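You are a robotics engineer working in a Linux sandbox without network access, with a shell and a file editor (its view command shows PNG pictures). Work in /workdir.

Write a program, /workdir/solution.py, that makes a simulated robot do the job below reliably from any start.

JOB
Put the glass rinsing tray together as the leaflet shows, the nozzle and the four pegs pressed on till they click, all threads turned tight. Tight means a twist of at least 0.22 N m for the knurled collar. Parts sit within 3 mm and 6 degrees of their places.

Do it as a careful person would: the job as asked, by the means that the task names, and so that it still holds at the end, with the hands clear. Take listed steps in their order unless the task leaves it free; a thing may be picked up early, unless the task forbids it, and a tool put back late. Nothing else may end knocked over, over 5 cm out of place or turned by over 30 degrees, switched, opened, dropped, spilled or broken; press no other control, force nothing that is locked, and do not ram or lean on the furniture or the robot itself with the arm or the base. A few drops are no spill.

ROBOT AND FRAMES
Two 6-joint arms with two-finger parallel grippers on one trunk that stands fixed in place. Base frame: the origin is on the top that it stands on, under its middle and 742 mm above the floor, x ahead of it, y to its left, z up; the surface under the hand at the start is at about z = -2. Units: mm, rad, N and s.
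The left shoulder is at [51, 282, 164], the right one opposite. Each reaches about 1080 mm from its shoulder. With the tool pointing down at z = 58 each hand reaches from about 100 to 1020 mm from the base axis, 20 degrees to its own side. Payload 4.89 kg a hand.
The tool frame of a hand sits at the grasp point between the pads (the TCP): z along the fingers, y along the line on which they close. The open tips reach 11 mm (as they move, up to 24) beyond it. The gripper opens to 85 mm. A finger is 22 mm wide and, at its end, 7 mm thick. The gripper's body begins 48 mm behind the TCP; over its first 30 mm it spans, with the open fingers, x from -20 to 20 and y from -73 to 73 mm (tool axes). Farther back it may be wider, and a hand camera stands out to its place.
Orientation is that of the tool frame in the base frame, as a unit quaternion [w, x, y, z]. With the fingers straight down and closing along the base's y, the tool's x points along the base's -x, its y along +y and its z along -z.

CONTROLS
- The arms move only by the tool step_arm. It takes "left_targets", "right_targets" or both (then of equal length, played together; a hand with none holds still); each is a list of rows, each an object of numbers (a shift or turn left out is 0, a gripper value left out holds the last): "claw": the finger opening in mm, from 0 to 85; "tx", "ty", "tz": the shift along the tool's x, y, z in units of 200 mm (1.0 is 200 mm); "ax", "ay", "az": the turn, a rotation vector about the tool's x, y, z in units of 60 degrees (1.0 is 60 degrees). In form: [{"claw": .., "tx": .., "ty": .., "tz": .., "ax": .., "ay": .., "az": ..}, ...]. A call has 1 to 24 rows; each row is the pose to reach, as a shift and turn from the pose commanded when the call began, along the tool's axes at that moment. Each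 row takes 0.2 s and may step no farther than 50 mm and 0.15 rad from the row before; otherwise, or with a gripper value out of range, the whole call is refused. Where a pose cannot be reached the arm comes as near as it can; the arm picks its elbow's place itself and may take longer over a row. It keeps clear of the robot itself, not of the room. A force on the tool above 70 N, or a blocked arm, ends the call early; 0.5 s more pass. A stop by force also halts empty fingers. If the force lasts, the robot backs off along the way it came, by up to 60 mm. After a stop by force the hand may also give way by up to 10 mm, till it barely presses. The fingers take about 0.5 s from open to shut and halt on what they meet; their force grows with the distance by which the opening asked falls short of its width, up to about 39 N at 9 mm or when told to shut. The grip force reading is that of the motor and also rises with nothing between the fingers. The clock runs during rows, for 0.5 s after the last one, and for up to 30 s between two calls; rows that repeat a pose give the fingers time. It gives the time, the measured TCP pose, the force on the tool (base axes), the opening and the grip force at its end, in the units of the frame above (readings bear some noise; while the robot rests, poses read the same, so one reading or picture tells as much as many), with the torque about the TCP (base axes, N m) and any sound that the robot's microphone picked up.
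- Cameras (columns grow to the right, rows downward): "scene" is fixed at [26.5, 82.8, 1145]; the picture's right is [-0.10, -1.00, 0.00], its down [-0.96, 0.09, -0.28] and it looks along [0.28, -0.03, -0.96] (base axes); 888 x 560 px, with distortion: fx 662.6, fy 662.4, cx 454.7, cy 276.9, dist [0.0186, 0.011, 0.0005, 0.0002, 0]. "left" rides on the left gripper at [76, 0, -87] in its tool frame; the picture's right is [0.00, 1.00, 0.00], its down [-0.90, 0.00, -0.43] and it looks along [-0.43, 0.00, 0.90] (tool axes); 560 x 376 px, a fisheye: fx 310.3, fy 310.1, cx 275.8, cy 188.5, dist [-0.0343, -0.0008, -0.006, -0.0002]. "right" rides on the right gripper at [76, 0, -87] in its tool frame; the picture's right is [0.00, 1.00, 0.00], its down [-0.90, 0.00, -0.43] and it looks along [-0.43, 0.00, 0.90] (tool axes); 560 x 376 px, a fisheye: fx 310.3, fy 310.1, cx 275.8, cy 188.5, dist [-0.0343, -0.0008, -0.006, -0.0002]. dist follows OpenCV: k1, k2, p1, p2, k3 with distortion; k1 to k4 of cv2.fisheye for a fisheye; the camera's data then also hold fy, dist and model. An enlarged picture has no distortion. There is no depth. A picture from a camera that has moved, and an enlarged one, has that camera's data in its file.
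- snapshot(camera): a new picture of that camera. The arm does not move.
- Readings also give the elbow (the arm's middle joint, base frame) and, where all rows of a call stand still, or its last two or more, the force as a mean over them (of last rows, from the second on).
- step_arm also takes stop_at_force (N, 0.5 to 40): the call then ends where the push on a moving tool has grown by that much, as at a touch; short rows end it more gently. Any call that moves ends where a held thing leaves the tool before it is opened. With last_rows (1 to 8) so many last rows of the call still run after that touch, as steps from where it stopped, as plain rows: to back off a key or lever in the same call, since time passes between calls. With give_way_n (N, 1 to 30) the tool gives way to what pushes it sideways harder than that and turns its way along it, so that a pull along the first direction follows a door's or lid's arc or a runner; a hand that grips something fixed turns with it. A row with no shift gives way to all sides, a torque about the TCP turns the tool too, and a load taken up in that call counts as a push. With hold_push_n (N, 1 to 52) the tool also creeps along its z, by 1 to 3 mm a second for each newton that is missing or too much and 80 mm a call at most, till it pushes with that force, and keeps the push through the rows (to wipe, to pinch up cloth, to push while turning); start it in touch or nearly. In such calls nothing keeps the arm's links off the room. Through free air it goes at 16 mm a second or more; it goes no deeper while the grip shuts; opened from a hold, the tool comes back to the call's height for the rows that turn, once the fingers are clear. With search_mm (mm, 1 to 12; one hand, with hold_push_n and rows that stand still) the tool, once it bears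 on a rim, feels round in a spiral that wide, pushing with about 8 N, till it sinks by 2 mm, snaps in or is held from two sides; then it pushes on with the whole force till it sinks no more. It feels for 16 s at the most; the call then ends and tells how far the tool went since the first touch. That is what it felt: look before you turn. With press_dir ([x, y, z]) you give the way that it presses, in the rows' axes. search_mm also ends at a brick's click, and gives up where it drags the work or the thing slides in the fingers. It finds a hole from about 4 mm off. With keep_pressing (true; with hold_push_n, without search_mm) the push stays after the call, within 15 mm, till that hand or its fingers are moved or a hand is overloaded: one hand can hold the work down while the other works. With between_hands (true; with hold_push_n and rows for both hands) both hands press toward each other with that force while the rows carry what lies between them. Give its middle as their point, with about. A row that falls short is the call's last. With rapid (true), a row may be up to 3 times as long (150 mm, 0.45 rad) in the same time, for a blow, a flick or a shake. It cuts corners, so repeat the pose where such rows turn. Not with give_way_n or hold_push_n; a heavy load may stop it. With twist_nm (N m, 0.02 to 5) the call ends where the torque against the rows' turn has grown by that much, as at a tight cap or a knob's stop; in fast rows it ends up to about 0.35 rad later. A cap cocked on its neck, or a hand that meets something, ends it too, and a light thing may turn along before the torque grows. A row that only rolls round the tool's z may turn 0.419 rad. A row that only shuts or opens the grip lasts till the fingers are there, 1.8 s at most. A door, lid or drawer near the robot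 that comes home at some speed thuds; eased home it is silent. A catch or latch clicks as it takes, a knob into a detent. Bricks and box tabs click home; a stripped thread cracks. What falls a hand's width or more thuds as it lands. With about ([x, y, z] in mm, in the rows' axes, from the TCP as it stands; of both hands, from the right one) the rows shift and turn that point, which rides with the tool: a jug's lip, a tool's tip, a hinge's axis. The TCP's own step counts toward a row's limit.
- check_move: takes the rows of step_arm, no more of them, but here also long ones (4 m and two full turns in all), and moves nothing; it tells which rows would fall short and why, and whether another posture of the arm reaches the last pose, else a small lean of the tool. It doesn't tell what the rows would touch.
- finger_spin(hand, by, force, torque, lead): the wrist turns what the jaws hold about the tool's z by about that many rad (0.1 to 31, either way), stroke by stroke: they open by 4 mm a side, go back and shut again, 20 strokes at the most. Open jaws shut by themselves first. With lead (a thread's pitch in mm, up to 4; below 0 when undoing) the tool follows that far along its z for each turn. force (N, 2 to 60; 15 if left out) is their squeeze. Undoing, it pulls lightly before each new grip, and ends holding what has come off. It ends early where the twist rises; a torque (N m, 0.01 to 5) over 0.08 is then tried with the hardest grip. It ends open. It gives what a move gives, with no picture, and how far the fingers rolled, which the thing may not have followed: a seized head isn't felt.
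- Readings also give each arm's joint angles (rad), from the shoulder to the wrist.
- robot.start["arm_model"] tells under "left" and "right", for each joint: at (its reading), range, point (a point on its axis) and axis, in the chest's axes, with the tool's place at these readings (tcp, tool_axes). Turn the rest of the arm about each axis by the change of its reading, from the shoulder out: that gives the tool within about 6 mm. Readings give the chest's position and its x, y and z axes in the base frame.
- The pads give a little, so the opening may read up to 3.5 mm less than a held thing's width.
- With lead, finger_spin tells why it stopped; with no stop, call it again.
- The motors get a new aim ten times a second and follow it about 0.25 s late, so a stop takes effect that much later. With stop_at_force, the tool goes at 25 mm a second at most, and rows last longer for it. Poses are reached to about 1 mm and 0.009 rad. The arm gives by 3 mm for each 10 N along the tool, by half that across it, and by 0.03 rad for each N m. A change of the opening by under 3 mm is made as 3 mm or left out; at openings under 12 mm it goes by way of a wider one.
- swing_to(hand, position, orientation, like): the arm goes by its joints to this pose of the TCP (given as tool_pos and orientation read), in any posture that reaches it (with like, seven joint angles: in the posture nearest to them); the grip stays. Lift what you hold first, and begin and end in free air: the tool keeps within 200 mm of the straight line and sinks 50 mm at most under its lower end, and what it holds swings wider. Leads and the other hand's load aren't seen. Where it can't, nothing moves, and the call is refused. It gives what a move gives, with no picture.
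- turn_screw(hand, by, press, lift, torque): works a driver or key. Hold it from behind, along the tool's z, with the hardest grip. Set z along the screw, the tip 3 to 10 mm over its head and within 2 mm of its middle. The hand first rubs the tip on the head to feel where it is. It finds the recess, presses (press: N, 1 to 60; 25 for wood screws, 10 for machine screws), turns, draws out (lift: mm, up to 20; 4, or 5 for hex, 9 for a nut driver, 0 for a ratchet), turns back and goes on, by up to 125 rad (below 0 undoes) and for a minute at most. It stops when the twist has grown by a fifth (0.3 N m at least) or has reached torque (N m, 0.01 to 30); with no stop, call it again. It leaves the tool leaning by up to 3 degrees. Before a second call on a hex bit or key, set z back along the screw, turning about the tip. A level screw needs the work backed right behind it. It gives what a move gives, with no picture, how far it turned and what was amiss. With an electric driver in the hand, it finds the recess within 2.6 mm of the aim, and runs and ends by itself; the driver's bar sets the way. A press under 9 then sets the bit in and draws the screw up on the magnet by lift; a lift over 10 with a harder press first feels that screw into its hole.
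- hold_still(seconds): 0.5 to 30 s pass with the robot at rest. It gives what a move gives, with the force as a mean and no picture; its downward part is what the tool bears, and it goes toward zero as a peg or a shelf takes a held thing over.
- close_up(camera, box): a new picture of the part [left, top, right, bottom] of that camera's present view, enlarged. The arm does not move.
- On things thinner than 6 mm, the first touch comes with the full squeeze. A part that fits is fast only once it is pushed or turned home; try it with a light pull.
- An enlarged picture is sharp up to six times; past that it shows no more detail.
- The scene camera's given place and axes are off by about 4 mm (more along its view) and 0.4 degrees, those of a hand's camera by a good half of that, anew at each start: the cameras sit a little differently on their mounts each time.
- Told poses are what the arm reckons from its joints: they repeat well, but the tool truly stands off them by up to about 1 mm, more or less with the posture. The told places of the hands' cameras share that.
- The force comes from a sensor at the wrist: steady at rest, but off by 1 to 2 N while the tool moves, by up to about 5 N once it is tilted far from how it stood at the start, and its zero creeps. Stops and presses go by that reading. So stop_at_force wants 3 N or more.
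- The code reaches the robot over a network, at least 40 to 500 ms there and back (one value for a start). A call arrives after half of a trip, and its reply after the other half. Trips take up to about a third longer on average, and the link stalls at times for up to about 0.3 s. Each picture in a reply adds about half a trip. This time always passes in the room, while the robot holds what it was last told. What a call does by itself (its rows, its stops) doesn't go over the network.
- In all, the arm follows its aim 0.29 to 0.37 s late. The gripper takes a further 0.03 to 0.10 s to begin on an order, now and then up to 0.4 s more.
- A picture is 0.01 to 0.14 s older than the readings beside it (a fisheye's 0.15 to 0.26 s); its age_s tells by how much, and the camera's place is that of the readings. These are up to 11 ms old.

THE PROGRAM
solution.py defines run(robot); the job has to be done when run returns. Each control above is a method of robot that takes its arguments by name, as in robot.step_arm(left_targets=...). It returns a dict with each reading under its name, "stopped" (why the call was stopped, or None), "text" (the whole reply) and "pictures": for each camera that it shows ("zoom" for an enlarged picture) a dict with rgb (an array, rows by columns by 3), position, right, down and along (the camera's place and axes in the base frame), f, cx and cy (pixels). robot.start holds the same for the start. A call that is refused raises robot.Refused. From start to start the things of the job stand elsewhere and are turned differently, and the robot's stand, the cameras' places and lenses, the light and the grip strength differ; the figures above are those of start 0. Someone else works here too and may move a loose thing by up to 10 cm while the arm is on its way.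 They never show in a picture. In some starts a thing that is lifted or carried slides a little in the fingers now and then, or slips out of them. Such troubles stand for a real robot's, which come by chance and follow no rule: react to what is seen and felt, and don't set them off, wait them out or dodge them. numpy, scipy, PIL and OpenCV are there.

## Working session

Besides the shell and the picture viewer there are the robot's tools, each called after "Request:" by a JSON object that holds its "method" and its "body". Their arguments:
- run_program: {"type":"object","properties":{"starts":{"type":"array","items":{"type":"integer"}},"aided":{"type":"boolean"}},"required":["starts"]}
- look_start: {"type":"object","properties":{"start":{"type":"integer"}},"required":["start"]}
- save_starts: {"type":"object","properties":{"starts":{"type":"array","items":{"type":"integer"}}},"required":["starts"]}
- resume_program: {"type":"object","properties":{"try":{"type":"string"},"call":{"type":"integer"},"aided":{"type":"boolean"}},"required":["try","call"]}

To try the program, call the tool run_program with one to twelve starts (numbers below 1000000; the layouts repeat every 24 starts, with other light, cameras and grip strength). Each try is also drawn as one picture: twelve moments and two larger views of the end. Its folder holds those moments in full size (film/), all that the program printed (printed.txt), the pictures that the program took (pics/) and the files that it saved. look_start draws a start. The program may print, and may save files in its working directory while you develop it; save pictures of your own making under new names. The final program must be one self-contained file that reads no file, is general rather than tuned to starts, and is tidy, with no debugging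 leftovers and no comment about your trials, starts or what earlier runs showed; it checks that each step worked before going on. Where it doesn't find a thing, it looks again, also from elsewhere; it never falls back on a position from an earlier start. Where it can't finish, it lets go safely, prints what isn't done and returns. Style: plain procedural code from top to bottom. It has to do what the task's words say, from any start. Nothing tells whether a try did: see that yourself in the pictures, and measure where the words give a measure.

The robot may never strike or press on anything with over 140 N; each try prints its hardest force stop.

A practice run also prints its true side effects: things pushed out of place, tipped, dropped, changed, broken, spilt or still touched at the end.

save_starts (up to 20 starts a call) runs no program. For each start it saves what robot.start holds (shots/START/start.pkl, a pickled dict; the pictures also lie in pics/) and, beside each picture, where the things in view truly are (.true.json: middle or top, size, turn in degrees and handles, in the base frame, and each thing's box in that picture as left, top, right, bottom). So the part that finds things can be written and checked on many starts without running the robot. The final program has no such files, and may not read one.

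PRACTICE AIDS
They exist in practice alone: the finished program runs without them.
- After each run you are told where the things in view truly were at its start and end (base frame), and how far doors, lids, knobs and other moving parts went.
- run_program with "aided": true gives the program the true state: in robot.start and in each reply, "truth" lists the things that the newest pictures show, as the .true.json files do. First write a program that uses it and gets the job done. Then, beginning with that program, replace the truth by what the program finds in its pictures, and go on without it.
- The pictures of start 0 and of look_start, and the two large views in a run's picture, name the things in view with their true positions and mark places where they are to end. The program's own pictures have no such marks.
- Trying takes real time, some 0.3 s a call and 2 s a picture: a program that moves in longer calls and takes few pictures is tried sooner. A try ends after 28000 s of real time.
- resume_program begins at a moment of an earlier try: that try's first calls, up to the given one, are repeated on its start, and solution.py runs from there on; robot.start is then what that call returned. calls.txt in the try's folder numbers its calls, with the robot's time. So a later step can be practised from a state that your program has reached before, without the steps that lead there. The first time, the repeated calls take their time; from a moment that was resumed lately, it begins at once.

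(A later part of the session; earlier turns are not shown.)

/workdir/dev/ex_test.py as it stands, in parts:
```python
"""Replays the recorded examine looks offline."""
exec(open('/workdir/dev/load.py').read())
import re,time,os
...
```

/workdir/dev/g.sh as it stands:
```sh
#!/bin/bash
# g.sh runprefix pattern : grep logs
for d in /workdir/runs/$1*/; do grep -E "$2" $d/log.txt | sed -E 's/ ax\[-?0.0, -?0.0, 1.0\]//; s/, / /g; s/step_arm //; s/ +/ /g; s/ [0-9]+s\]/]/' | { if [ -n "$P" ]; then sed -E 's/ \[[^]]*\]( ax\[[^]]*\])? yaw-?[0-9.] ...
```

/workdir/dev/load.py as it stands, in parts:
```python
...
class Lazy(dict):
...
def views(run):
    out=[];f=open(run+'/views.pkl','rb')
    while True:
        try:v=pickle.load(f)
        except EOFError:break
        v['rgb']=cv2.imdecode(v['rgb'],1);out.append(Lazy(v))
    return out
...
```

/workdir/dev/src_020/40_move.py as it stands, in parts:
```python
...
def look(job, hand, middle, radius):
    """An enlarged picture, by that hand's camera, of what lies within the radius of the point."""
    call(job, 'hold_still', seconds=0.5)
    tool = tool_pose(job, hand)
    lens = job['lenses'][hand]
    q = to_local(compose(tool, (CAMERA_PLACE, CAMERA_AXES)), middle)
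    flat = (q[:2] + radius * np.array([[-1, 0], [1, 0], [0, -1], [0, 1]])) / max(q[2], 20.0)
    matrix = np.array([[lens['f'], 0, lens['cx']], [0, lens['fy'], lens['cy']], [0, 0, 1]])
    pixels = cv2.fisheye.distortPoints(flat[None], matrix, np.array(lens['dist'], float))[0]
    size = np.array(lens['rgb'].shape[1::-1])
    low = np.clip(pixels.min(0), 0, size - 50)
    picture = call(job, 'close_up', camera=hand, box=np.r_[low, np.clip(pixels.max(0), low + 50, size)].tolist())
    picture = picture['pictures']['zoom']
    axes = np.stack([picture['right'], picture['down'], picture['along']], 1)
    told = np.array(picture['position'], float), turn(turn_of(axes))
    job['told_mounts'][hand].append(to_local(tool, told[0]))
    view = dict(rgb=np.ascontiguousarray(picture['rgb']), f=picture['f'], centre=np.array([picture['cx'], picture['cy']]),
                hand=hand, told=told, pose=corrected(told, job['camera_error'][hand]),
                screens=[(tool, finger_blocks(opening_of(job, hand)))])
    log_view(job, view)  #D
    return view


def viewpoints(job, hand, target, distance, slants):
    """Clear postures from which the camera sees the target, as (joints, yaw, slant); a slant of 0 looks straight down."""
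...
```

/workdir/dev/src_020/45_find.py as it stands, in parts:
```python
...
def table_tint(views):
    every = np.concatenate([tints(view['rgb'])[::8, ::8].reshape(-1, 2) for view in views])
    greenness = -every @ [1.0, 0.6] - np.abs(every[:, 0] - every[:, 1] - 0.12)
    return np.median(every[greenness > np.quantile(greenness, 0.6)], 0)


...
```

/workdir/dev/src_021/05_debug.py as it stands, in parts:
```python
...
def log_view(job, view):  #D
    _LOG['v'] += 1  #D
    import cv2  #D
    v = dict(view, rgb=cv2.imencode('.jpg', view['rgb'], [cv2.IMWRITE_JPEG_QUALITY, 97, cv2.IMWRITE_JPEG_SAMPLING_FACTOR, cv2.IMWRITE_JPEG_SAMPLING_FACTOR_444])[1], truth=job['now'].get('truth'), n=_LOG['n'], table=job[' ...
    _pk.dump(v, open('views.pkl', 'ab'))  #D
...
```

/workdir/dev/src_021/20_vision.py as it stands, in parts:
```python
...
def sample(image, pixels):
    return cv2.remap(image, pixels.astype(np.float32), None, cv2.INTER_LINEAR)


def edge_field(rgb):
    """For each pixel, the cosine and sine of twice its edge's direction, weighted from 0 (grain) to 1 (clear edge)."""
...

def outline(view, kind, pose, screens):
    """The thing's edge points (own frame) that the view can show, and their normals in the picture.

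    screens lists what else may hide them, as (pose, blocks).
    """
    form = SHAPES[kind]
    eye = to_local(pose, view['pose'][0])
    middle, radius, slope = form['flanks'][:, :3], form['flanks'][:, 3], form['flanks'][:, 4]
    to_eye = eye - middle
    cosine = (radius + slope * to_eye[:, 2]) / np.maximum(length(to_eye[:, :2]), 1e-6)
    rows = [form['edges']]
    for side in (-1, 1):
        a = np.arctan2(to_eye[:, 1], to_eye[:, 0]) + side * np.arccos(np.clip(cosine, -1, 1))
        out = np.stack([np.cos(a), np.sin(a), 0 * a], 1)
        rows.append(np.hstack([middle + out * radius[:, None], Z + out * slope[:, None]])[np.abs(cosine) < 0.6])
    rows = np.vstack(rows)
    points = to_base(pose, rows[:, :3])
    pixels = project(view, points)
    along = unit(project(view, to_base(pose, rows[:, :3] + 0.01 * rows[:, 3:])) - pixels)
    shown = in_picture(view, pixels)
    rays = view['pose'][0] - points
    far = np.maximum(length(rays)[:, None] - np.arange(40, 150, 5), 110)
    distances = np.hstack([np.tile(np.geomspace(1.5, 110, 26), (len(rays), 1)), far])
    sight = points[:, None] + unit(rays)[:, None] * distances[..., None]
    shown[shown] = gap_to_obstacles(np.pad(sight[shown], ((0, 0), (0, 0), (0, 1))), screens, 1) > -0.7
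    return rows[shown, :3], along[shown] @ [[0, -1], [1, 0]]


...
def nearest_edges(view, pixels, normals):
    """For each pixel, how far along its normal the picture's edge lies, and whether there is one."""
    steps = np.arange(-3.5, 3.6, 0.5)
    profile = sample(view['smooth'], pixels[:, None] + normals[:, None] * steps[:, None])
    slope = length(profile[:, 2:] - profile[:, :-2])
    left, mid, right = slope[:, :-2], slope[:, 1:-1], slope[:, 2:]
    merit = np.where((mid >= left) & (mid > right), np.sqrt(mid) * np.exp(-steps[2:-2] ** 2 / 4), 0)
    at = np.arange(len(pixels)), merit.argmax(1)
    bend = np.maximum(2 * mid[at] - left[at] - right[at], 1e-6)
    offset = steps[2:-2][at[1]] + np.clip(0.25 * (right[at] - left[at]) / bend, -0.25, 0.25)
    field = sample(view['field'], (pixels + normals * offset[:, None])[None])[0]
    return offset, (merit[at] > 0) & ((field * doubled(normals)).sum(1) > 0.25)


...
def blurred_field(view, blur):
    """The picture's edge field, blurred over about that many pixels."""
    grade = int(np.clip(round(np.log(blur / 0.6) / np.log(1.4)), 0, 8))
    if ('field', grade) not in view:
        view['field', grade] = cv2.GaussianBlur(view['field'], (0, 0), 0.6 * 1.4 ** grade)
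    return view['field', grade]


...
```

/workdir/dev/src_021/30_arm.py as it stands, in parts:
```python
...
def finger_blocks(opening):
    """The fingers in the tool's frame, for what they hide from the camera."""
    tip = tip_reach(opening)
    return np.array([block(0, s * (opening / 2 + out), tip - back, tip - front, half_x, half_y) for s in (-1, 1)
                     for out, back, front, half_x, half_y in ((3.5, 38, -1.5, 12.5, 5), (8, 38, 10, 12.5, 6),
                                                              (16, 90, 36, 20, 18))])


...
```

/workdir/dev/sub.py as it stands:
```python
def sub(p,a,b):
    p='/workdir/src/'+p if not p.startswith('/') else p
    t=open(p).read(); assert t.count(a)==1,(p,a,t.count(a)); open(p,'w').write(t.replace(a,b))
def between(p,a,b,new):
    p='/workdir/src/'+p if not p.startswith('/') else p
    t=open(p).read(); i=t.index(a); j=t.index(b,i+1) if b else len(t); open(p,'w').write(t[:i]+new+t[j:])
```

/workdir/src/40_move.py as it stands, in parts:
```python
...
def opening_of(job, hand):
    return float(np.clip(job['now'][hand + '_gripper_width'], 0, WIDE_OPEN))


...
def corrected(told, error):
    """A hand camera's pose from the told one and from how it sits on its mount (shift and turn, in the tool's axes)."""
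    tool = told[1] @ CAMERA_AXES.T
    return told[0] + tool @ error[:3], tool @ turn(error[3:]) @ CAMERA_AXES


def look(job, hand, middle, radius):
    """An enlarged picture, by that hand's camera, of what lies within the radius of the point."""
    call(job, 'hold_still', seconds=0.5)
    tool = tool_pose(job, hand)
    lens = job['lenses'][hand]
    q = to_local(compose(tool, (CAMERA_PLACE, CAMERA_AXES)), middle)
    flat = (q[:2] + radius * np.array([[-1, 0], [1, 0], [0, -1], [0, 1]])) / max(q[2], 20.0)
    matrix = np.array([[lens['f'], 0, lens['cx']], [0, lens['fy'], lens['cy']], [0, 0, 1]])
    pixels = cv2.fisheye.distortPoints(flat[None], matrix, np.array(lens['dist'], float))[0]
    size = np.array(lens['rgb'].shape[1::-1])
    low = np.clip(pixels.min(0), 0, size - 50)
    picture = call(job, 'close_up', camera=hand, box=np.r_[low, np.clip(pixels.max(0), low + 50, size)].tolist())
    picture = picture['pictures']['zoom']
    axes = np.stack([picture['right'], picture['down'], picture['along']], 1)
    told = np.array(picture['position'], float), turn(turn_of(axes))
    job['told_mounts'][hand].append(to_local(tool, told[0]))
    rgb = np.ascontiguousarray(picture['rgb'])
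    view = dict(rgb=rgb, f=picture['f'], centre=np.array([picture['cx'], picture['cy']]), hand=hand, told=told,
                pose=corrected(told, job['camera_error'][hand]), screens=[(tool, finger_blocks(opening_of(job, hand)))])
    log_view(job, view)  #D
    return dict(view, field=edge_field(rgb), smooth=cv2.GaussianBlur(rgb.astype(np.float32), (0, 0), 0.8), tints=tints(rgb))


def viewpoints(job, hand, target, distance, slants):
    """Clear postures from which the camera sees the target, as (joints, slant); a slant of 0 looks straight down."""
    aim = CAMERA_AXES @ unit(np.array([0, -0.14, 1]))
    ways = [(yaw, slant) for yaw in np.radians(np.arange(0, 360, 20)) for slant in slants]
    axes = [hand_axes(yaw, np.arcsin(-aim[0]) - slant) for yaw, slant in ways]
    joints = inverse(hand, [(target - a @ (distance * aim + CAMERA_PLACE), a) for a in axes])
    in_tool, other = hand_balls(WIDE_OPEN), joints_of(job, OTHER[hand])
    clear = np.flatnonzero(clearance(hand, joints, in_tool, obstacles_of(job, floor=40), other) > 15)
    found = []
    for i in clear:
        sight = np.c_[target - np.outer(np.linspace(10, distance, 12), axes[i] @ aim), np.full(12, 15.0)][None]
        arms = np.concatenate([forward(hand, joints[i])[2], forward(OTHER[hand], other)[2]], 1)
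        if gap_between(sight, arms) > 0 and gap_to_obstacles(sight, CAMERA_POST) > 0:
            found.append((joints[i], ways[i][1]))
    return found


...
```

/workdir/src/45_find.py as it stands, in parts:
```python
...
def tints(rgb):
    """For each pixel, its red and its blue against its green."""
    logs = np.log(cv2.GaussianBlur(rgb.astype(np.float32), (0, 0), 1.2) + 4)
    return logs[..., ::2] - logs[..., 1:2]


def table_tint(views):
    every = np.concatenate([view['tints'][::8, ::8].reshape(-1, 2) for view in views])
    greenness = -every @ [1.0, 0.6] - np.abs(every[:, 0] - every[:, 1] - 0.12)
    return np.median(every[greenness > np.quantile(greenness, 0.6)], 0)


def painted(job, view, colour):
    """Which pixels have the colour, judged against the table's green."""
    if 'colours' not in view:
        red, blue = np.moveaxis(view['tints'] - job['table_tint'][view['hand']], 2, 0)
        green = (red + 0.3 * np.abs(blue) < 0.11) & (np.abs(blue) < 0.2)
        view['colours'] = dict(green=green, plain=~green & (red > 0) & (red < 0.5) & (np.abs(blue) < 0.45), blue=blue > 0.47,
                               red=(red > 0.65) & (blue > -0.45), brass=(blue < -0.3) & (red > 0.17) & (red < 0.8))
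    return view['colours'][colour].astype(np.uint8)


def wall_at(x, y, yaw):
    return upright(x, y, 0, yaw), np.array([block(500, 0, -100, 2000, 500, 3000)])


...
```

Request:
{"method": "run_program", "body": {"starts": [78,79,80,81,82,83,84,85,86,87,88,89], "aided": true}}

```text
start 78: the program did not end by itself; ended at 165 s after 89 calls; force stops 0; side effects: none; picture: runs/023_start78/film.png
truly, at the start (base frame, mm): rinser pan middle [247.0, 82.0, 19.0], turned 173.0 degrees; drain strainer middle [441.0, 310.0, 2.0], turned -110.0 degrees; valve stem middle [411.0, -189.0, 34.0], turned -96.0 degrees; red seal middle [167.0, -322.0, -4.0], turned -32.0 degrees; black rinser star middle [84.0, -146.0, -1.0], turned -54.0 degrees; drip grid middle [311.0, 263.0, 15.0], turned -81.0 degrees; drip grid middle [339.0, 536.0, 15.0], turned 168.0 degrees; knurled collar middle [596.0, -166.0, 4.0], turned -141.0 degrees; spray nozzle middle [498.0, 493.0, 2.0], turned 45.0 degrees; blue glass peg middle [426.0, -283.0, 2.0], turned -128.0 degrees; blue glass peg middle [445.0, -61.0, 2.0], turned 165.0 degrees; blue glass peg middle [281.0, -115.0, 2.0], turned -80.0 degrees; blue glass peg middle [328.0, -369.0, 2.0], turned -91.0 degrees; leaflet middle [610.0, 178.0, 125.0], turned -99.0 degrees; stem holder middle [411.0, -189.0, 3.0], turned -96.0 degrees
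truly, at the end (base frame, mm): rinser pan middle [247.0, 82.0, 19.0], turned 173.0 degrees; drain strainer middle [441.0, 310.0, 2.0], turned -110.0 degrees; valve stem middle [411.0, -189.0, 34.0], turned -96.0 degrees; red seal middle [167.0, -322.0, -4.0], turned -32.0 degrees; black rinser star middle [84.0, -146.0, -1.0], turned -54.0 degrees; drip grid middle [311.0, 263.0, 15.0], turned -81.0 degrees; drip grid middle [339.0, 536.0, 15.0], turned 168.0 degrees; knurled collar middle [596.0, -166.0, 4.0], turned -141.0 degrees; spray nozzle middle [498.0, 493.0, 2.0], turned 45.0 degrees; blue glass peg middle [426.0, -283.0, 2.0], turned -128.0 degrees; blue glass peg middle [445.0, -61.0, 2.0], turned 165.0 degrees; blue glass peg middle [281.0, -115.0, 2.0], turned -80.0 degrees; blue glass peg middle [328.0, -369.0, 2.0], turned -91.0 degrees; stem holder middle [411.0, -189.0, 3.0], turned -96.0 degrees; leaflet middle [610.0, 178.0, 125.0], turned -99.0 degrees

start 79: the program did not end by itself; ended at 89 s after 70 calls; force stops 0; side effects: none; picture: runs/023_start79/film.png
truly, at the start (base frame, mm): rinser pan middle [241.0, -7.0, 24.0], turned -109.0 degrees; drain strainer middle [440.0, 249.0, 7.0], turned 48.0 degrees; valve stem middle [424.0, -383.0, 39.0], turned -83.0 degrees; red seal middle [475.0, -206.0, 1.0], turned -70.0 degrees; black rinser star middle [312.0, -283.0, 3.0], turned -55.0 degrees; drip grid middle [241.0, 258.0, 19.0], turned -100.0 degrees; drip grid middle [258.0, 432.0, 19.0], turned -10.0 degrees; knurled collar middle [418.0, -101.0, 9.0], turned 151.0 degrees; spray nozzle middle [367.0, 273.0, 7.0], turned -83.0 degrees; blue glass peg middle [105.0, -269.0, 6.0], turned -9.0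 degrees; blue glass peg middle [473.0, -301.0, 6.0], turned 139.0 degrees; blue glass peg middle [29.0, -244.0, 6.0], turned -179.0 degrees; blue glass peg middle [546.0, -399.0, 6.0], turned 169.0 degrees; leaflet middle [591.0, 41.0, 129.0], turned -92.0 degrees; stem holder middle [424.0, -383.0, 7.0], turned -83.0 degrees
truly, at the end (base frame, mm): rinser pan middle [241.0, -7.0, 24.0], turned -109.0 degrees; drain strainer middle [440.0, 249.0, 7.0], turned 48.0 degrees; valve stem middle [424.0, -383.0, 39.0], turned -83.0 degrees; red seal middle [475.0, -206.0, 1.0], turned -70.0 degrees; black rinser star middle [312.0, -283.0, 3.0], turned -55.0 degrees; drip grid middle [241.0, 258.0, 19.0], turned -100.0 degrees; drip grid middle [258.0, 432.0, 19.0], turned -10.0 degrees; knurled collar middle [418.0, -101.0, 9.0], turned 151.0 degrees; spray nozzle middle [367.0, 273.0, 7.0], turned -83.0 degrees; blue glass peg middle [105.0, -269.0, 6.0], turned -9.0 degrees; blue glass peg middle [473.0, -301.0, 6.0], turned 139.0 degrees; blue glass peg middle [29.0, -244.0, 6.0], turned -179.0 degrees; blue glass peg middle [546.0, -399.0, 6.0], turned 169.0 degrees

start 80: the program did not end by itself; ended at 88 s after 70 calls; force stops 0; side effects: none; picture: runs/023_start80/film.png
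truly, at the start (base frame, mm): rinser pan middle [280.0, -64.0, 20.0], turned -2.0 degrees; drain strainer middle [577.0, 214.0, 3.0], turned 134.0 degrees; valve stem middle [295.0, -474.0, 35.0], turned -106.0 degrees; red seal middle [400.0, -544.0, -3.0], turned 20.0 degrees; black rinser star middle [244.0, -371.0, -1.0], turned 82.0 degrees; drip grid middle [355.0, 101.0, 15.0], turned -85.0 degrees; drip grid middle [234.0, 256.0, 15.0], turned -113.0 degrees; knurled collar middle [169.0, -537.0, 5.0], turned 87.0 degrees; spray nozzle middle [435.0, 211.0, 3.0], turned -84.0 degrees; blue glass peg middle [268.0, -258.0, 2.0], turned -126.0 degrees; blue glass peg middle [178.0, -200.0, 2.0], turned 143.0 degrees; blue glass peg middle [259.0, -571.0, 2.0], turned -26.0 degrees; blue glass peg middle [408.0, -333.0, 2.0], turned -76.0 degrees; leaflet middle [603.0, -93.0, 125.0], turned -93.0 degrees
truly, at the end (base frame, mm): rinser pan middle [280.0, -64.0, 20.0], turned -2.0 degrees; drain strainer middle [577.0, 214.0, 3.0], turned 134.0 degrees; valve stem middle [295.0, -474.0, 35.0], turned -106.0 degrees; red seal middle [400.0, -544.0, -3.0], turned 20.0 degrees; black rinser star middle [244.0, -371.0, -1.0], turned 82.0 degrees; drip grid middle [355.0, 101.0, 15.0], turned -85.0 degrees; drip grid middle [234.0, 256.0, 15.0], turned -113.0 degrees; spray nozzle middle [435.0, 211.0, 3.0], turned -84.0 degrees; blue glass peg middle [268.0, -258.0, 2.0], turned -126.0 degrees; blue glass peg middle [178.0, -200.0, 2.0], turned 143.0 degrees; blue glass peg middle [259.0, -571.0, 2.0], turned -26.0 degrees; blue glass peg middle [408.0, -333.0, 2.0], turned -76.0 degrees; stem holder middle [295.0, -474.0, 3.0], turned -106.0 degrees

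start 81: the program ran to its end; ended at 1200 s after 686 calls; force stops 0; side effects: none; picture: runs/023_start81/film.png
truly, at the start (base frame, mm): rinser pan middle [253.0, 21.0, 26.0], turned -168.0 degrees; drain strainer middle [384.0, 224.0, 9.0], turned -85.0 degrees; valve stem middle [291.0, -404.0, 41.0], turned -88.0 degrees; black rinser star middle [525.0, -314.0, 6.0], turned -164.0 degrees; drip grid middle [119.0, 230.0, 22.0], turned -33.0 degrees; drip grid middle [310.0, 391.0, 22.0], turned -30.0 degrees; knurled collar middle [149.0, -179.0, 11.0], turned -47.0 degrees; spray nozzle middle [238.0, 266.0, 9.0], turned 17.0 degrees; blue glass peg middle [235.0, -203.0, 9.0], turned -110.0 degrees; blue glass peg middle [433.0, -121.0, 9.0], turned 91.0 degrees; blue glass peg middle [402.0, -334.0, 9.0], turned -20.0 degrees; blue glass peg middle [389.0, -214.0, 9.0], turned -38.0 degrees; leaflet middle [604.0, -2.0, 131.0], turned -88.0 degrees; stem holder middle [291.0, -404.0, 10.0], turned -88.0 degrees
truly, at the end (base frame, mm): rinser pan middle [253.0, 22.0, 26.0], turned -168.0 degrees; drain strainer middle [267.0, 25.0, 21.0], turned -118.0 degrees; valve stem middle [158.0, 3.0, 47.0], turned -63.0 degrees; black rinser star middle [157.0, 3.0, 65.0], turned -105.0 degrees; drip grid middle [267.0, 25.0, 34.0], turned 11.0 degrees; drip grid middle [359.0, 43.0, 34.0], turned -169.0 degrees; knurled collar middle [158.0, 2.0, 35.0], turned -40.0 degrees; spray nozzle middle [157.0, 3.0, 83.0], turned -53.0 degrees; blue glass peg middle [257.0, 72.0, 74.0], turned -168.0 degrees; blue glass peg middle [276.0, -22.0, 74.0], turned -154.0 degrees; blue glass peg middle [349.0, 91.0, 74.0], turned 163.0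 degrees; blue glass peg middle [368.0, -3.0, 74.0], turned -139.0 degrees
At the star: the star has slipped
The tray is put together.

start 82: the program ran to its end; ended at 1374 s after 640 calls; force stops 0; side effects: none; picture: runs/023_start82/film.png
truly, at the start (base frame, mm): rinser pan middle [234.0, 9.0, 22.0], turned -36.0 degrees; drain strainer middle [482.0, 281.0, 5.0], turned 22.0 degrees; valve stem middle [351.0, -355.0, 37.0], turned -106.0 degrees; red seal middle [194.0, -246.0, -1.0], turned 7.0 degrees; black rinser star middle [410.0, -211.0, 2.0], turned -94.0 degrees; drip grid middle [317.0, 269.0, 18.0], turned -68.0 degrees; drip grid middle [326.0, 441.0, 18.0], turned -139.0 degrees; knurled collar middle [559.0, -284.0, 7.0], turned 168.0 degrees; spray nozzle middle [443.0, 98.0, 5.0], turned 5.0 degrees; blue glass peg middle [501.0, -187.0, 5.0], turned 13.0 degrees; blue glass peg middle [473.0, -75.0, 5.0], turned -18.0 degrees; blue glass peg middle [647.0, -231.0, 5.0], turned -49.0 degrees; blue glass peg middle [528.0, -418.0, 5.0], turned 95.0 degrees; leaflet middle [639.0, 52.0, 127.0], turned -84.0 degrees; stem holder middle [351.0, -355.0, 6.0], turned -106.0 degrees
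truly, at the end (base frame, mm): rinser pan middle [233.0, 8.0, 22.0], turned -36.0 degrees; drain strainer middle [222.0, 16.0, 17.0], turned -30.0 degrees; black rinser star middle [310.0, -50.0, 61.0], turned -96.0 degrees; drip grid middle [146.0, 71.0, 30.0], turned 144.0 degrees; drip grid middle [221.0, 16.0, 30.0], turned 144.0 degrees; knurled collar middle [310.0, -49.0, 31.0], turned -157.0 degrees; spray nozzle middle [310.0, -49.0, 79.0], turned -25.0 degrees; blue glass peg middle [118.0, 33.0, 70.0], turned -51.0 degrees; blue glass peg middle [193.0, -21.0, 72.0], turned -78.0 degrees; blue glass peg middle [174.0, 110.0, 71.0], turned -112.0 degrees; blue glass peg middle [249.0, 55.0, 71.0], turned -95.0 degrees
The tray is put together.

start 83: the program ran to its end; ended at 1203 s after 669 calls; force stops 0; side effects: none; picture: runs/023_start83/film.png
truly, at the start (base frame, mm): rinser pan middle [285.0, -77.0, 26.0], turned -1.0 degrees; drain strainer middle [408.0, 151.0, 9.0], turned 36.0 degrees; valve stem middle [283.0, -428.0, 41.0], turned -89.0 degrees; red seal middle [126.0, -225.0, 3.0], turned -169.0 degrees; black rinser star middle [293.0, -296.0, 6.0], turned 179.0 degrees; drip grid middle [281.0, 117.0, 22.0], turned -68.0 degrees; drip grid middle [267.0, 354.0, 22.0], turned 162.0 degrees; knurled collar middle [389.0, -375.0, 11.0], turned 122.0 degrees; spray nozzle middle [448.0, 322.0, 9.0], turned 131.0 degrees; blue glass peg middle [391.0, -467.0, 9.0], turned 92.0 degrees; blue glass peg middle [447.0, -256.0, 9.0], turned -162.0 degrees; blue glass peg middle [559.0, -311.0, 9.0], turned 138.0 degrees; blue glass peg middle [485.0, -511.0, 9.0], turned -23.0 degrees; leaflet middle [633.0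, -28.0, 131.0], turned -92.0 degrees; stem holder middle [283.0, -428.0, 10.0], turned -89.0 degrees
truly, at the end (base frame, mm): rinser pan middle [285.0, -78.0, 26.0], turned -1.0 degrees; drain strainer middle [270.0, -77.0, 21.0], turned 5.0 degrees; valve stem middle [380.0, -79.0, 47.0], turned -63.0 degrees; red seal middle [380.0, -79.0, 37.0], turned 143.0 degrees; black rinser star middle [381.0, -79.0, 65.0], turned -121.0 degrees; drip grid middle [176.0, -75.0, 34.0], turned -1.0 degrees; drip grid middle [270.0, -77.0, 34.0], turned 179.0 degrees; knurled collar middle [381.0, -79.0, 35.0], turned 162.0 degrees; spray nozzle middle [380.0, -78.0, 83.0], turned 84.0 degrees; blue glass peg middle [176.0, -124.0, 74.0], turned -15.0 degrees; blue glass peg middle [269.0, -125.0, 74.0], turned -3.0 degrees; blue glass peg middle [269.0, -29.0, 75.0], turned -3.0 degrees; blue glass peg middle [177.0, -28.0, 74.0], turned -62.0 degrees
The tray is put together.

start 84: the program did not end by itself; ended at 89 s after 70 calls; force stops 0; side effects: none; picture: runs/023_start84/film.png
truly, at the start (base frame, mm): rinser pan middle [257.0, 64.0, 21.0], turned -161.0 degrees; drain strainer middle [262.0, 247.0, 4.0], turned -62.0 degrees; valve stem middle [398.0, -384.0, 36.0], turned -79.0 degrees; red seal middle [428.0, -187.0, -2.0], turned -73.0 degrees; black rinser star middle [136.0, -271.0, 1.0], turned 55.0 degrees; drip grid middle [499.0, 342.0, 17.0], turned -69.0 degrees; drip grid middle [197.0, 431.0, 17.0], turned -173.0 degrees; knurled collar middle [557.0, -333.0, 6.0], turned 89.0 degrees; spray nozzle middle [301.0, 359.0, 4.0], turned -130.0 degrees; blue glass peg middle [303.0, -221.0, 4.0], turned 141.0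 degrees; blue glass peg middle [334.0, -119.0, 4.0], turned -93.0 degrees; blue glass peg middle [319.0, -377.0, 4.0], turned -17.0 degrees; blue glass peg middle [469.0, -338.0, 4.0], turned 150.0 degrees; leaflet middle [567.0, 22.0, 126.0], turned -82.0 degrees; stem holder middle [398.0, -384.0, 5.0], turned -79.0 degrees
truly, at the end (base frame, mm): rinser pan middle [257.0, 64.0, 21.0], turned -161.0 degrees; drain strainer middle [262.0, 247.0, 4.0], turned -62.0 degrees; valve stem middle [398.0, -384.0, 36.0], turned -79.0 degrees; red seal middle [428.0, -187.0, -2.0], turned -73.0 degrees; black rinser star middle [136.0, -271.0, 1.0], turned 55.0 degrees; drip grid middle [499.0, 342.0, 17.0], turned -69.0 degrees; drip grid middle [197.0, 431.0, 17.0], turned -173.0 degrees; knurled collar middle [557.0, -333.0, 6.0], turned 89.0 degrees; spray nozzle middle [301.0, 359.0, 4.0], turned -130.0 degrees; blue glass peg middle [303.0, -221.0, 4.0], turned 141.0 degrees; blue glass peg middle [334.0, -119.0, 4.0], turned -93.0 degrees; blue glass peg middle [319.0, -377.0, 4.0], turned -17.0 degrees; blue glass peg middle [469.0, -338.0, 4.0], turned 150.0 degrees

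start 85: the program did not end by itself; ended at 80 s after 70 calls; force stops 0; side effects: none; picture: runs/023_start85/film.png
truly, at the start (base frame, mm): rinser pan middle [159.0, 187.0, 25.0], turned 1.0 degrees; drain strainer middle [510.0, 338.0, 8.0], turned -14.0 degrees; valve stem middle [422.0, -338.0, 40.0], turned -114.0 degrees; red seal middle [131.0, -25.0, 2.0], turned -150.0 degrees; black rinser star middle [181.0, -257.0, 4.0], turned -41.0 degrees; drip grid middle [417.0, 159.0, 20.0], turned -13.0 degrees; drip grid middle [326.0, 435.0, 20.0], turned 82.0 degrees; knurled collar middle [620.0, -283.0, 10.0], turned 146.0 degrees; spray nozzle middle [526.0, 279.0, 8.0], turned -24.0 degrees; blue glass peg middle [389.0, -388.0, 7.0], turned -179.0 degrees; blue glass peg middle [331.0, -299.0, 7.0], turned 140.0 degrees; blue glass peg middle [461.0, -216.0, 7.0], turned -7.0 degrees; blue glass peg middle [531.0, -104.0, 8.0], turned 97.0 degrees; leaflet middle [644.0, 39.0, 130.0], turned -83.0 degrees; stem holder middle [422.0, -338.0, 8.0], turned -114.0 degrees
truly, at the end (base frame, mm): rinser pan middle [159.0, 187.0, 25.0], turned 1.0 degrees; drain strainer middle [510.0, 338.0, 8.0], turned -14.0 degrees; valve stem middle [422.0, -338.0, 40.0], turned -114.0 degrees; red seal middle [131.0, -25.0, 2.0], turned -150.0 degrees; black rinser star middle [181.0, -257.0, 4.0], turned -41.0 degrees; drip grid middle [417.0, 159.0, 20.0], turned -13.0 degrees; drip grid middle [326.0, 435.0, 20.0], turned 82.0 degrees; knurled collar middle [620.0, -283.0, 10.0], turned 146.0 degrees; spray nozzle middle [526.0, 279.0, 8.0], turned -24.0 degrees; blue glass peg middle [389.0, -388.0, 7.0], turned -179.0 degrees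; blue glass peg middle [331.0, -299.0, 7.0], turned 140.0 degrees; blue glass peg middle [461.0, -216.0, 7.0], turned -7.0 degrees; blue glass peg middle [531.0, -104.0, 8.0], turned 97.0 degrees

start 86: the program did not end by itself; ended at 113 s after 79 calls; force stops 0; side effects: none; picture: runs/023_start86/film.png
truly, at the start (base frame, mm): rinser pan middle [290.0, -98.0, 23.0], turned -87.0 degrees; drain strainer middle [454.0, -33.0, 6.0], turned 90.0 degrees; valve stem middle [401.0, -425.0, 38.0], turned -111.0 degrees; red seal middle [462.0, -163.0, 0.0], turned 84.0 degrees; black rinser star middle [190.0, -504.0, 2.0], turned -169.0 degrees; drip grid middle [230.0, 159.0, 18.0], turned -65.0 degrees; drip grid middle [295.0, 335.0, 18.0], turned -72.0 degrees; knurled collar middle [283.0, -321.0, 8.0], turned -109.0 degrees; spray nozzle middle [449.0, -94.0, 6.0], turned -42.0 degrees; blue glass peg middle [512.0, -390.0, 5.0], turned -137.0 degrees; blue glass peg middle [361.0, -308.0, 5.0], turned -161.0 degrees; blue glass peg middle [380.0, -543.0, 5.0], turned -104.0 degrees; blue glass peg middle [432.0, -255.0, 5.0], turned -121.0 degrees; leaflet middle [604.0, -67.0, 128.0], turned -84.0 degrees; stem holder middle [401.0, -425.0, 6.0], turned -111.0 degrees
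truly, at the end (base frame, mm): rinser pan middle [290.0, -98.0, 23.0], turned -87.0 degrees; drain strainer middle [454.0, -33.0, 6.0], turned 90.0 degrees; valve stem middle [401.0, -425.0, 38.0], turned -111.0 degrees; red seal middle [462.0, -163.0, 0.0], turned 84.0 degrees; black rinser star middle [190.0, -504.0, 2.0], turned -169.0 degrees; drip grid middle [230.0, 159.0, 18.0], turned -65.0 degrees; drip grid middle [295.0, 335.0, 18.0], turned -72.0 degrees; knurled collar middle [283.0, -321.0, 8.0], turned -109.0 degrees; spray nozzle middle [449.0, -94.0, 6.0], turned -42.0 degrees; blue glass peg middle [512.0, -390.0, 5.0], turned -137.0 degrees; blue glass peg middle [361.0, -308.0, 5.0], turned -161.0 degrees; blue glass peg middle [380.0, -543.0, 5.0], turned -104.0 degrees; blue glass peg middle [432.0, -255.0, 5.0], turned -121.0 degrees; leaflet middle [604.0, -67.0, 128.0], turned -84.0 degrees

start 87: the program ran to its end; ended at 1369 s after 735 calls; force stops 0; side effects: none; picture: runs/023_start87/film.png
truly, at the start (base frame, mm): rinser pan middle [192.0, 141.0, 20.0], turned 0.0 degrees; drain strainer middle [149.0, 327.0, 3.0], turned 41.0 degrees; valve stem middle [330.0, -285.0, 35.0], turned -126.0 degrees; red seal middle [449.0, -423.0, -3.0], turned 78.0 degrees; black rinser star middle [139.0, -149.0, -1.0], turned 4.0 degrees; drip grid middle [293.0, 285.0, 15.0], turned -92.0 degrees; drip grid middle [321.0, 472.0, 15.0], turned 8.0 degrees; knurled collar middle [203.0, -347.0, 5.0], turned -152.0 degrees; spray nozzle middle [419.0, 387.0, 3.0], turned -44.0 degrees; blue glass peg middle [483.0, -311.0, 2.0], turned -8.0 degrees; blue glass peg middle [178.0, -244.0, 2.0], turned -86.0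 degrees; blue glass peg middle [256.0, -84.0, 2.0], turned -99.0 degrees; blue glass peg middle [405.0, 72.0, 2.0], turned 112.0 degrees; leaflet middle [561.0, 83.0, 125.0], turned -92.0 degrees; stem holder middle [330.0, -285.0, 3.0], turned -126.0 degrees
truly, at the end (base frame, mm): rinser pan middle [191.0, 140.0, 20.0], turned -1.0 degrees; drain strainer middle [176.0, 141.0, 15.0], turned -5.0 degrees; valve stem middle [288.0, 139.0, 41.0], turned -63.0 degrees; red seal middle [288.0, 138.0, 31.0], turned 164.0 degrees; black rinser star middle [288.0, 139.0, 58.0], turned 0.0 degrees; drip grid middle [83.0, 141.0, 27.0], turned 179.0 degrees; drip grid middle [176.0, 140.0, 27.0], turned 179.0 degrees; knurled collar middle [287.0, 139.0, 28.0], turned -127.0 degrees; spray nozzle middle [288.0, 139.0, 76.0], turned -89.0 degrees; blue glass peg middle [83.0, 93.0, 68.0], turned -106.0 degrees; blue glass peg middle [177.0, 188.0, 68.0], turned -60.0 degrees; blue glass peg middle [84.0, 189.0, 68.0], turned -165.0 degrees; blue glass peg middle [176.0, 93.0, 68.0], turned -164.0 degrees
The tray is put together.

start 88: the program ran to its end; ended at 1295 s after 714 calls; force stops 0; side effects: none; picture: runs/023_start88/film.png
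truly, at the start (base frame, mm): rinser pan middle [253.0, 62.0, 20.0], turned -171.0 degrees; drain strainer middle [460.0, 389.0, 3.0], turned 131.0 degrees; valve stem middle [320.0, -301.0, 35.0], turned -111.0 degrees; red seal middle [438.0, -83.0, -3.0], turned -102.0 degrees; black rinser star middle [357.0, -155.0, -1.0], turned 178.0 degrees; drip grid middle [375.0, 278.0, 15.0], turned 177.0 degrees; drip grid middle [332.0, 459.0, 15.0], turned 51.0 degrees; knurled collar middle [91.0, -211.0, 5.0], turned -117.0 degrees; spray nozzle middle [134.0, 186.0, 3.0], turned -122.0 degrees; blue glass peg middle [358.0, -67.0, 2.0], turned 93.0 degrees; blue glass peg middle [554.0, -339.0, 2.0], turned 167.0 degrees; blue glass peg middle [316.0, -399.0, 2.0], turned -103.0 degrees; blue glass peg middle [418.0, -242.0, 2.0], turned -69.0 degrees; leaflet middle [576.0, 114.0, 125.0], turned -89.0 degrees; stem holder middle [320.0, -301.0, 3.0], turned -111.0 degrees
truly, at the end (base frame, mm): rinser pan middle [252.0, 63.0, 20.0], turned -171.0 degrees; drain strainer middle [267.0, 65.0, 15.0], turned 90.0 degrees; red seal middle [157.0, 47.0, 31.0], turned -64.0 degrees; black rinser star middle [157.0, 48.0, 58.0], turned -112.0 degrees; drip grid middle [359.0, 80.0, 27.0], turned -172.0 degrees; drip grid middle [267.0, 65.0, 27.0], turned 9.0 degrees; knurled collar middle [157.0, 48.0, 28.0], turned -85.0 degrees; spray nozzle middle [157.0, 48.0, 76.0], turned -127.0 degrees; blue glass peg middle [351.0, 126.0, 68.0], turned 173.0 degrees; blue glass peg middle [366.0, 31.0, 68.0], turned -143.0 degrees; blue glass peg middle [274.0, 17.0, 68.0], turned 143.0 degrees; blue glass peg middle [260.0, 112.0, 68.0], turned -172.0 degrees
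At the strainer: the arm stopped on its way: stopped in row 18 (left hand): the held thing left the tool; the commanded pose is now the measured one
The tray is put together.

start 89: the program ran to its end; ended at 1392 s after 726 calls; force stops 0; side effects: none; picture: runs/023_start89/film.png
truly, at the start (base frame, mm): rinser pan middle [220.0, -33.0, 26.0], turned -79.0 degrees; drain strainer middle [370.0, 2.0, 9.0], turned -59.0 degrees; valve stem middle [248.0, -431.0, 41.0], turned -87.0 degrees; red seal middle [427.0, -147.0, 3.0], turned 124.0 degrees; black rinser star middle [347.0, -307.0, 5.0], turned 8.0 degrees; drip grid middle [266.0, 225.0, 21.0], turned -90.0 degrees; drip grid middle [272.0, 382.0, 21.0], turned -45.0 degrees; knurled collar middle [60.0, -164.0, 11.0], turned 79.0 degrees; spray nozzle middle [368.0, 265.0, 9.0], turned 22.0 degrees; blue glass peg middle [384.0, -407.0, 8.0], turned -31.0 degrees; blue glass peg middle [379.0, -551.0, 8.0], turned 16.0 degrees; blue glass peg middle [499.0, -341.0, 8.0], turned 121.0 degrees; blue glass peg middle [256.0, -282.0, 8.0], turned 14.0 degrees; leaflet middle [562.0, -33.0, 131.0], turned -88.0 degrees; stem holder middle [248.0, -431.0, 9.0], turned -87.0 degrees
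truly, at the end (base frame, mm): rinser pan middle [219.0, -33.0, 26.0], turned -79.0 degrees; drain strainer middle [217.0, -18.0, 21.0], turned -64.0 degrees; red seal middle [237.0, -126.0, 37.0], turned 109.0 degrees; black rinser star middle [237.0, -127.0, 64.0], turned -11.0 degrees; drip grid middle [198.0, 73.0, 33.0], turned -79.0 degrees; drip grid middle [216.0, -18.0, 33.0], turned -80.0 degrees; knurled collar middle [238.0, -127.0, 35.0], turned 86.0 degrees; spray nozzle middle [237.0, -127.0, 82.0], turned -34.0 degrees; blue glass peg middle [245.0, 82.0, 74.0], turned -125.0 degrees; blue glass peg middle [151.0, 64.0, 74.0], turned -112.0 degrees; blue glass peg middle [169.0, -27.0, 74.0], turned -80.0 degrees; blue glass peg middle [263.0, -9.0, 74.0], turned -112.0 degrees
At the grid: the grid has slipped
The tray is put together.
```

```bash
cd /workdir && for s in 78 79 80 84 85 86; do echo "== $s"; ls -la runs/023_start$s | awk '{print $5,$8,$9}' | tr '\n' ';'; cat runs/023_start$s/printed.txt; echo; tail -2 runs/023_start$s/log.txt | cut -c1-200; tail -2 runs/023_start$s/calls.txt; done; free -m; df -h /workdir /tmp | cat; du -sh runs; cat /sys/fs/cgroup/memory.max /sys/fs/cgroup/memory.events /sys/fs/cgroup/memory.peak 2>/dev/null; ps aux --sort=-rss | head -8 | cut -c1-160
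```

```text
== 78
  ;4096 04:54 .;4096 04:50 ..;1762 1970 calls.txt;4096 04:54 film;1501846 1970 film.png;5349 04:54 log.txt;4096 04:54 pics;0 04:50 printed.txt;88462 04:50 solution.py;3991409 04:54 views.pkl;
[84 v26 249s]    . step_arm right 9  [341.9, 47.2, 179.5] F [-0.9, -0.2, -0.7] T [0.0, -0.08, -0.04] w 85.2 0.1
[87 v27 252s]    . step_arm right 9  [266.0, -15.9, 180.3] F [-0.6, -0.3, 0.4] T [-0.05, -0.05, 0.0] w 85.2 0.0
88 163.9 s hold_still
89 164.8 s close_up
== 79
  ;4096 04:53 .;4096 04:50 ..;1361 1970 calls.txt;4096 04:53 film;1464055 1970 film.png;2946 04:51 log.txt;4096 04:51 pics;0 04:50 printed.txt;88462 04:50 solution.py;2131243 04:51 views.pkl;
[68 v21 75s]    . step_arm right 3  [64.4, -250.6, 311.0] F [0.7, 0.8, -0.6] T [-0.13, 0.11, -0.01] w 85.1 0.0
[70 v22 78s] room [735.0, 0.0, 0.0] ax[0.0, 0.0, 1.0] yaw0.0 [504.0, 48.0, -5.0] ax[-0.838, 0.029, 0.545] yaw-92.0
69 88.4 s hold_still
70 88.6 s close_up
== 80
  ;4096 04:53 .;4096 04:50 ..;1362 1970 calls.txt;4096 04:53 film;1427138 1970 film.png;2961 04:51 log.txt;4096 04:51 pics;0 04:50 printed.txt;88462 04:50 solution.py;2268658 04:51 views.pkl;
[68 v21 77s]    . step_arm right 3  [64.9, -251.1, 311.1] F [0.8, -0.2, 0.3] T [0.03, 0.12, 0.0] w 85.2 0.1
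[70 v22 80s] room [750.21, 0.0, 0.0] ax[0.0, 0.0, 1.0] yaw-5.0 [512.0, -84.0, -5.0] ax[-0.838, 0.044, 0.545] yaw-93.0
69 87.9 s hold_still
70 88.0 s close_up
== 84
  ;4096 04:51 .;4096 04:50 ..;1359 1970 calls.txt;4096 04:51 film;1508937 1970 film.png;2944 04:51 log.txt;4096 04:51 pics;0 04:50 printed.txt;88462 04:50 solution.py;2008789 04:51 views.pkl;
[68 v21 76s]    . step_arm right 3  [64.3, -250.4, 310.1] F [-0.1, -0.2, 0.2] T [0.04, -0.01, 0.0] w 85.2 0.1
[70 v22 79s] room [741.8, 0.0, 0.0] ax[0.0, 0.0, 1.0] yaw4.0 [480.0, 8.0, -5.0] ax[-0.828, -0.131, 0.545] yaw-81.0
69 88.5 s hold_still
70 88.6 s close_up
== 85
  ;4096 04:53 .;4096 04:50 ..;1359 1970 calls.txt;4096 04:53 film;1487910 1970 film.png;2954 04:51 log.txt;4096 04:51 pics;0 04:50 printed.txt;88462 04:50 solution.py;2843252 04:51 views.pkl;
[68 v21 72s]    . step_arm right 3  [64.8, -251.0, 310.4] F [1.1, -0.4, -0.3] T [0.02, 0.17, 0.0] w 85.1 0.1
[70 v22 75s] room [764.82, 0.0, 0.0] ax[0.0, 0.0, 1.0] yaw6.0 [556.0, 32.0, -5.0] ax[-0.831, -0.117, 0.545] yaw-82.0
69 80.3 s hold_still
70 80.4 s close_up
== 86
  ;4096 04:53 .;4096 04:50 ..;1543 1970 calls.txt;4096 04:53 film;1436530 1970 film.png;5066 04:53 log.txt;4096 04:53 pics;0 04:50 printed.txt;88462 04:50 solution.py;2565354 04:53 views.pkl;
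[75 v23 214s]    . step_arm right 20  [285.8, -156.1, 207.5] F [-0.6, -0.2, -0.2] T [0.05, -0.1, -0.01] w 85.3 0.1
[76 v23 215s]    . step_arm right 1  [283.6, -158.7, 206.6] F [-0.3, -0.1, 0.0] T [0.03, -0.06, 0.0] w 85.3 0.0
78 110.0 s close_up
79 112.8 s step_arm
               total        used        free      shared  buff/cache   available
Mem:            3984         384        3260          13         571        3600
Swap:              0           0           0
Filesystem      Size  Used Avail Use% Mounted on
/dev/vda        252G  7.5G   74G  10% /
/dev/vda        252G  7.5G   74G  10% /
5.9G	runs
USER       PID %CPU %MEM    VSZ   RSS TTY      STAT START   TIME COMMAND
root         1  0.5  0.3  66120 13856 ?        S<Ll Jan03   2:02 /process_api --firecracker-init --addr 0.0.0.0:2024 --max-ws-buffer-size 32768 --block-local-co
agent     9793  0.0  0.1   7112  4228 ?        R    05:17   0:00 ps aux --sort=-rss
agent      450  0.0  0.0   6124  3376 ?        Ss   Jan03   0:00 bash /dev/fd/3
agent     9743  0.0  0.0   6124  3368 ?        S    05:17   0:00 bash /dev/fd/3
agent     9795  0.0  0.0   7696  3348 ?        S    05:17   0:00 cut -c1-160
agent     9794  0.0  0.0   7696  3264 ?        S    05:17   0:00 head -8
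```

```bash
cd /workdir && cat > /tmp/e6.py <<'EOF'
exec(open('/workdir/dev/sub.py').read())
sub('20_vision.py','def outline(view,','''def layers(view):
    """The images that are derived from the view's picture, made when they are first needed."""
    if not view['layers']:
        view['layers'].update(field=edge_field(view['rgb']), smooth=cv2.GaussianBlur(np.float32(view['rgb']), (0, 0), 0.8))
    return view['layers']


def outline(view,''')
sub('20_vision.py',"sample(view['smooth'],","sample(layers(view)['smooth'],")
sub('20_vision.py',"sample(view['field'],","sample(layers(view)['field'],")
sub('20_vision.py',"""    if ('field', grade) not in view:
        view['field', grade] = cv2.GaussianBlur(view['field'], (0, 0), 0.6 * 1.4 ** grade)
    return view['field', grade]
""","""    if grade not in layers(view):
        layers(view)[grade] = cv2.GaussianBlur(layers(view)['field'], (0, 0), 0.6 * 1.4 ** grade)
    return layers(view)[grade]
""")
sub('45_find.py',"view['tints'][::8, ::8]","tints(view['rgb'])[::8, ::8]")
between('45_find.py',"    if 'colours' not in view:","def wall_at","""    if colour not in layers(view):
        red, blue = np.moveaxis(tints(view['rgb']) - job['table_tint'][view['hand']], 2, 0)
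        green = (red + 0.3 * np.abs(blue) < 0.11) & (np.abs(blue) < 0.2)
        layers(view).update(green=green, plain=~green & (red > 0) & (red < 0.5) & (np.abs(blue) < 0.45), blue=blue > 0.47,
                            red=(red > 0.65) & (blue > -0.45), brass=(blue < -0.3) & (red > 0.17) & (red < 0.8))
    return layers(view)[colour].astype(np.uint8)


""")
between('40_move.py',"    rgb = np.ascontiguousarray","def viewpoints","""    view = dict(rgb=np.ascontiguousarray(picture['rgb']), f=picture['f'], centre=np.array([picture['cx'], picture['cy']]),
                hand=hand, told=told, pose=corrected(told, job['camera_error'][hand]),
                screens=[(tool, finger_blocks(opening_of(job, hand)))], layers={})
    log_view(job, view)  #D
    return view


""")
sub('/workdir/dev/load.py',"out.append(Lazy(v))","out.append(dict(v,layers={}))")
EOF
python3 /tmp/e6.py; grep -n "view\['\(field\|smooth\|tints\|colours\)" src/*.py; OMP_NUM_THREADS=1 python3 /tmp/m.py; W=170 P=1 dev/g.sh 023 'TROUBLE|examined|slid|tight|lowered (stem|grid)|felt (stem|grid|nozzle)|pressed' | grep -v '^8[039]' | cut -c1-150 | head -70
```

```text
base 93
views 125
room 315
scan 531 9.0139000415802 []
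81 [137 v41] slid stem 0.75 [0.32 -0.26 -1.77] [-0.01 0.26 0.0] ERR [0.0 -0.8 -0.6] tilt 0 yaw -61.0
81 [139 v41] lowered stem [96.34 1.1 10.82]
81 [226 v55] pressed seal 25.5 [-0.06 0.05 -0.09] 0 [0.0 0.0 0.0]
81 [323 v61] tight 0.44
81 [343 v64] TROUBLE star the star has slipped
81 [360 v68] examined star [476.35 -392.0 5.9] 3 [0 F 0.94]
81 [416 v80] felt nozzle [97.23 -2.35 80.83]
81 [435 v81] pressed nozzle 24.7 [0.04 0.3 -0.78] 1 [0.0 0.0 0.0]
81 [462 v86] lowered grid [-107.99 0.0 10.96]
81 [493 v93] lowered grid [-15.65 -0.37 10.55]
81 [546 v102] pressed peg 27.3 [0.26 0.31 -1.86] 1 [1.44 -1.66 -0.0]
81 [591 v109] pressed peg 23.6 [-0.02 0.53 -1.84] 1 [0.71 -0.84 -0.0]
81 [638 v116] pressed peg 26.3 [-0.32 0.3 -2.05] 1 [-3.63 6.44 -0.0]
81 [661 v121] slid peg 0.82 [5.97 -0.04 1.37] [-0.43 -5.08 -0.04] ERR [-1.8 1.8 0.6] tilt 0 yaw -153.0
81 [683 v123] pressed peg 25.3 [0.48 0.21 -1.47] 1 [1.23 1.94 -0.0]
82 [138 v41] lowered stem [96.04 -0.2 12.24]
82 [224 v55] pressed seal 22.2 [0.03 -0.02 0.13] 0 [0.0 0.0 0.0]
82 [317 v61] tight 0.35
82 [391 v74] pressed nozzle 22.3 [0.4 -0.39 0.19] 1 [0.0 0.0 0.0]
82 [420 v79] lowered grid [-107.99 0.4 12.31]
82 [453 v86] lowered grid [-14.81 -0.27 12.5]
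82 [487 v93] slid peg 0.81 [2.52 0.09 -0.69] [0.59 -5.54 0.06] ERR [1.5 1.4 -0.4] tilt 1 yaw -52.0
82 [508 v95] pressed peg 24.5 [-0.55 -0.28 -0.82] 1 [1.5 -0.41 -0.0]
82 [559 v102] pressed peg 25.6 [0.2 0.45 -0.94] 1 [2.41 3.14 -0.0]
82 [615 v112] slid peg 0.81 [2.31 -0.12 -0.06] [-0.17 -3.62 -0.01] ERR [1.1 0.3 -0.7] tilt 1 yaw -97.0
82 [637 v114] pressed peg 25.7 [0.57 0.45 -0.99] 1 [-2.57 0.58 -0.0]
87 [140 v41] lowered stem [95.94 0.19 11.86]
87 [230 v55] pressed seal 24.6 [0.16 -0.05 -0.43] 0 [0.0 0.0 0.0]
87 [325 v61] tight 0.4
87 [400 v74] pressed nozzle 23.9 [0.53 -0.36 -0.86] 1 [0.0 0.0 0.0]
87 [425 v79] lowered grid [-107.87 -0.65 11.17]
87 [459 v86] lowered grid [-14.98 -0.03 11.44]
87 [516 v95] pressed peg 23.6 [0.78 0.15 -0.97] 1 [-2.65 3.66 -0.0]
87 [558 v102] examined peg [269.49 -119.69 2.88] 3 [90 F 0.73 0 F 0.09]
87 [601 v109] pressed peg 23.8 [0.53 -0.74 -1.02] 1 [-1.39 -3.73 -0.0]
87 [626 v114] slid peg 0.79 [0.56 0.01 -0.45] [-0.82 -1.13 -0.01] ERR [-0.1 -0.9 -1.4] tilt 1 yaw -165.0
87 [647 v116] pressed peg 22.6 [0.48 -0.29 -1.4] 1 [0.75 -3.32 -0.0]
87 [689 v123] examined peg [230.72 -80.83 2.88] 3 [90 F 0.75 0 F 0.37]
87 [732 v130] pressed peg 23.6 [-0.1 -0.25 -1.24] 1 [1.76 1.02 -0.0]
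88 [138 v41] lowered stem [95.85 -0.37 12.11]
88 [163 v46] TROUBLE strainer the arm stopped on its way: stopped in row 18 left hand: the held thing left the tool; the commanded pose is now the mea
88 [180 v50] examined strainer [323.34 106.04 14.65] 3 [0 T 0.82 30 T 0.12]
88 [258 v62] pressed seal 25.2 [0.39 0.32 0.46] 0 [0.0 0.0 0.0]
88 [353 v68] tight 0.39
88 [430 v81] pressed nozzle 25.8 [0.27 0.16 -0.17] 1 [0.0 0.0 0.0]
88 [454 v86] lowered grid [-108.16 -0.15 12.65]
88 [486 v93] lowered grid [-14.92 0.23 11.88]
88 [537 v102] pressed peg 22.4 [0.22 -0.52 -1.08] 1 [-1.97 -5.83 -0.0]
88 [581 v109] pressed peg 24.4 [-0.23 0.26 -1.16] 1 [0.53 2.25 -0.0]
88 [625 v116] pressed peg 24.6 [-0.37 -0.19 -0.71] 1 [0.12 1.72 -0.0]
88 [668 v123] examined peg [509.75 -359.7 2.71] 3 [90 F 0.7 0 F 0.22]
88 [712 v130] pressed peg 24.7 [0.1 0.04 -0.83] 1 [0.1 0.76 0.0]
```

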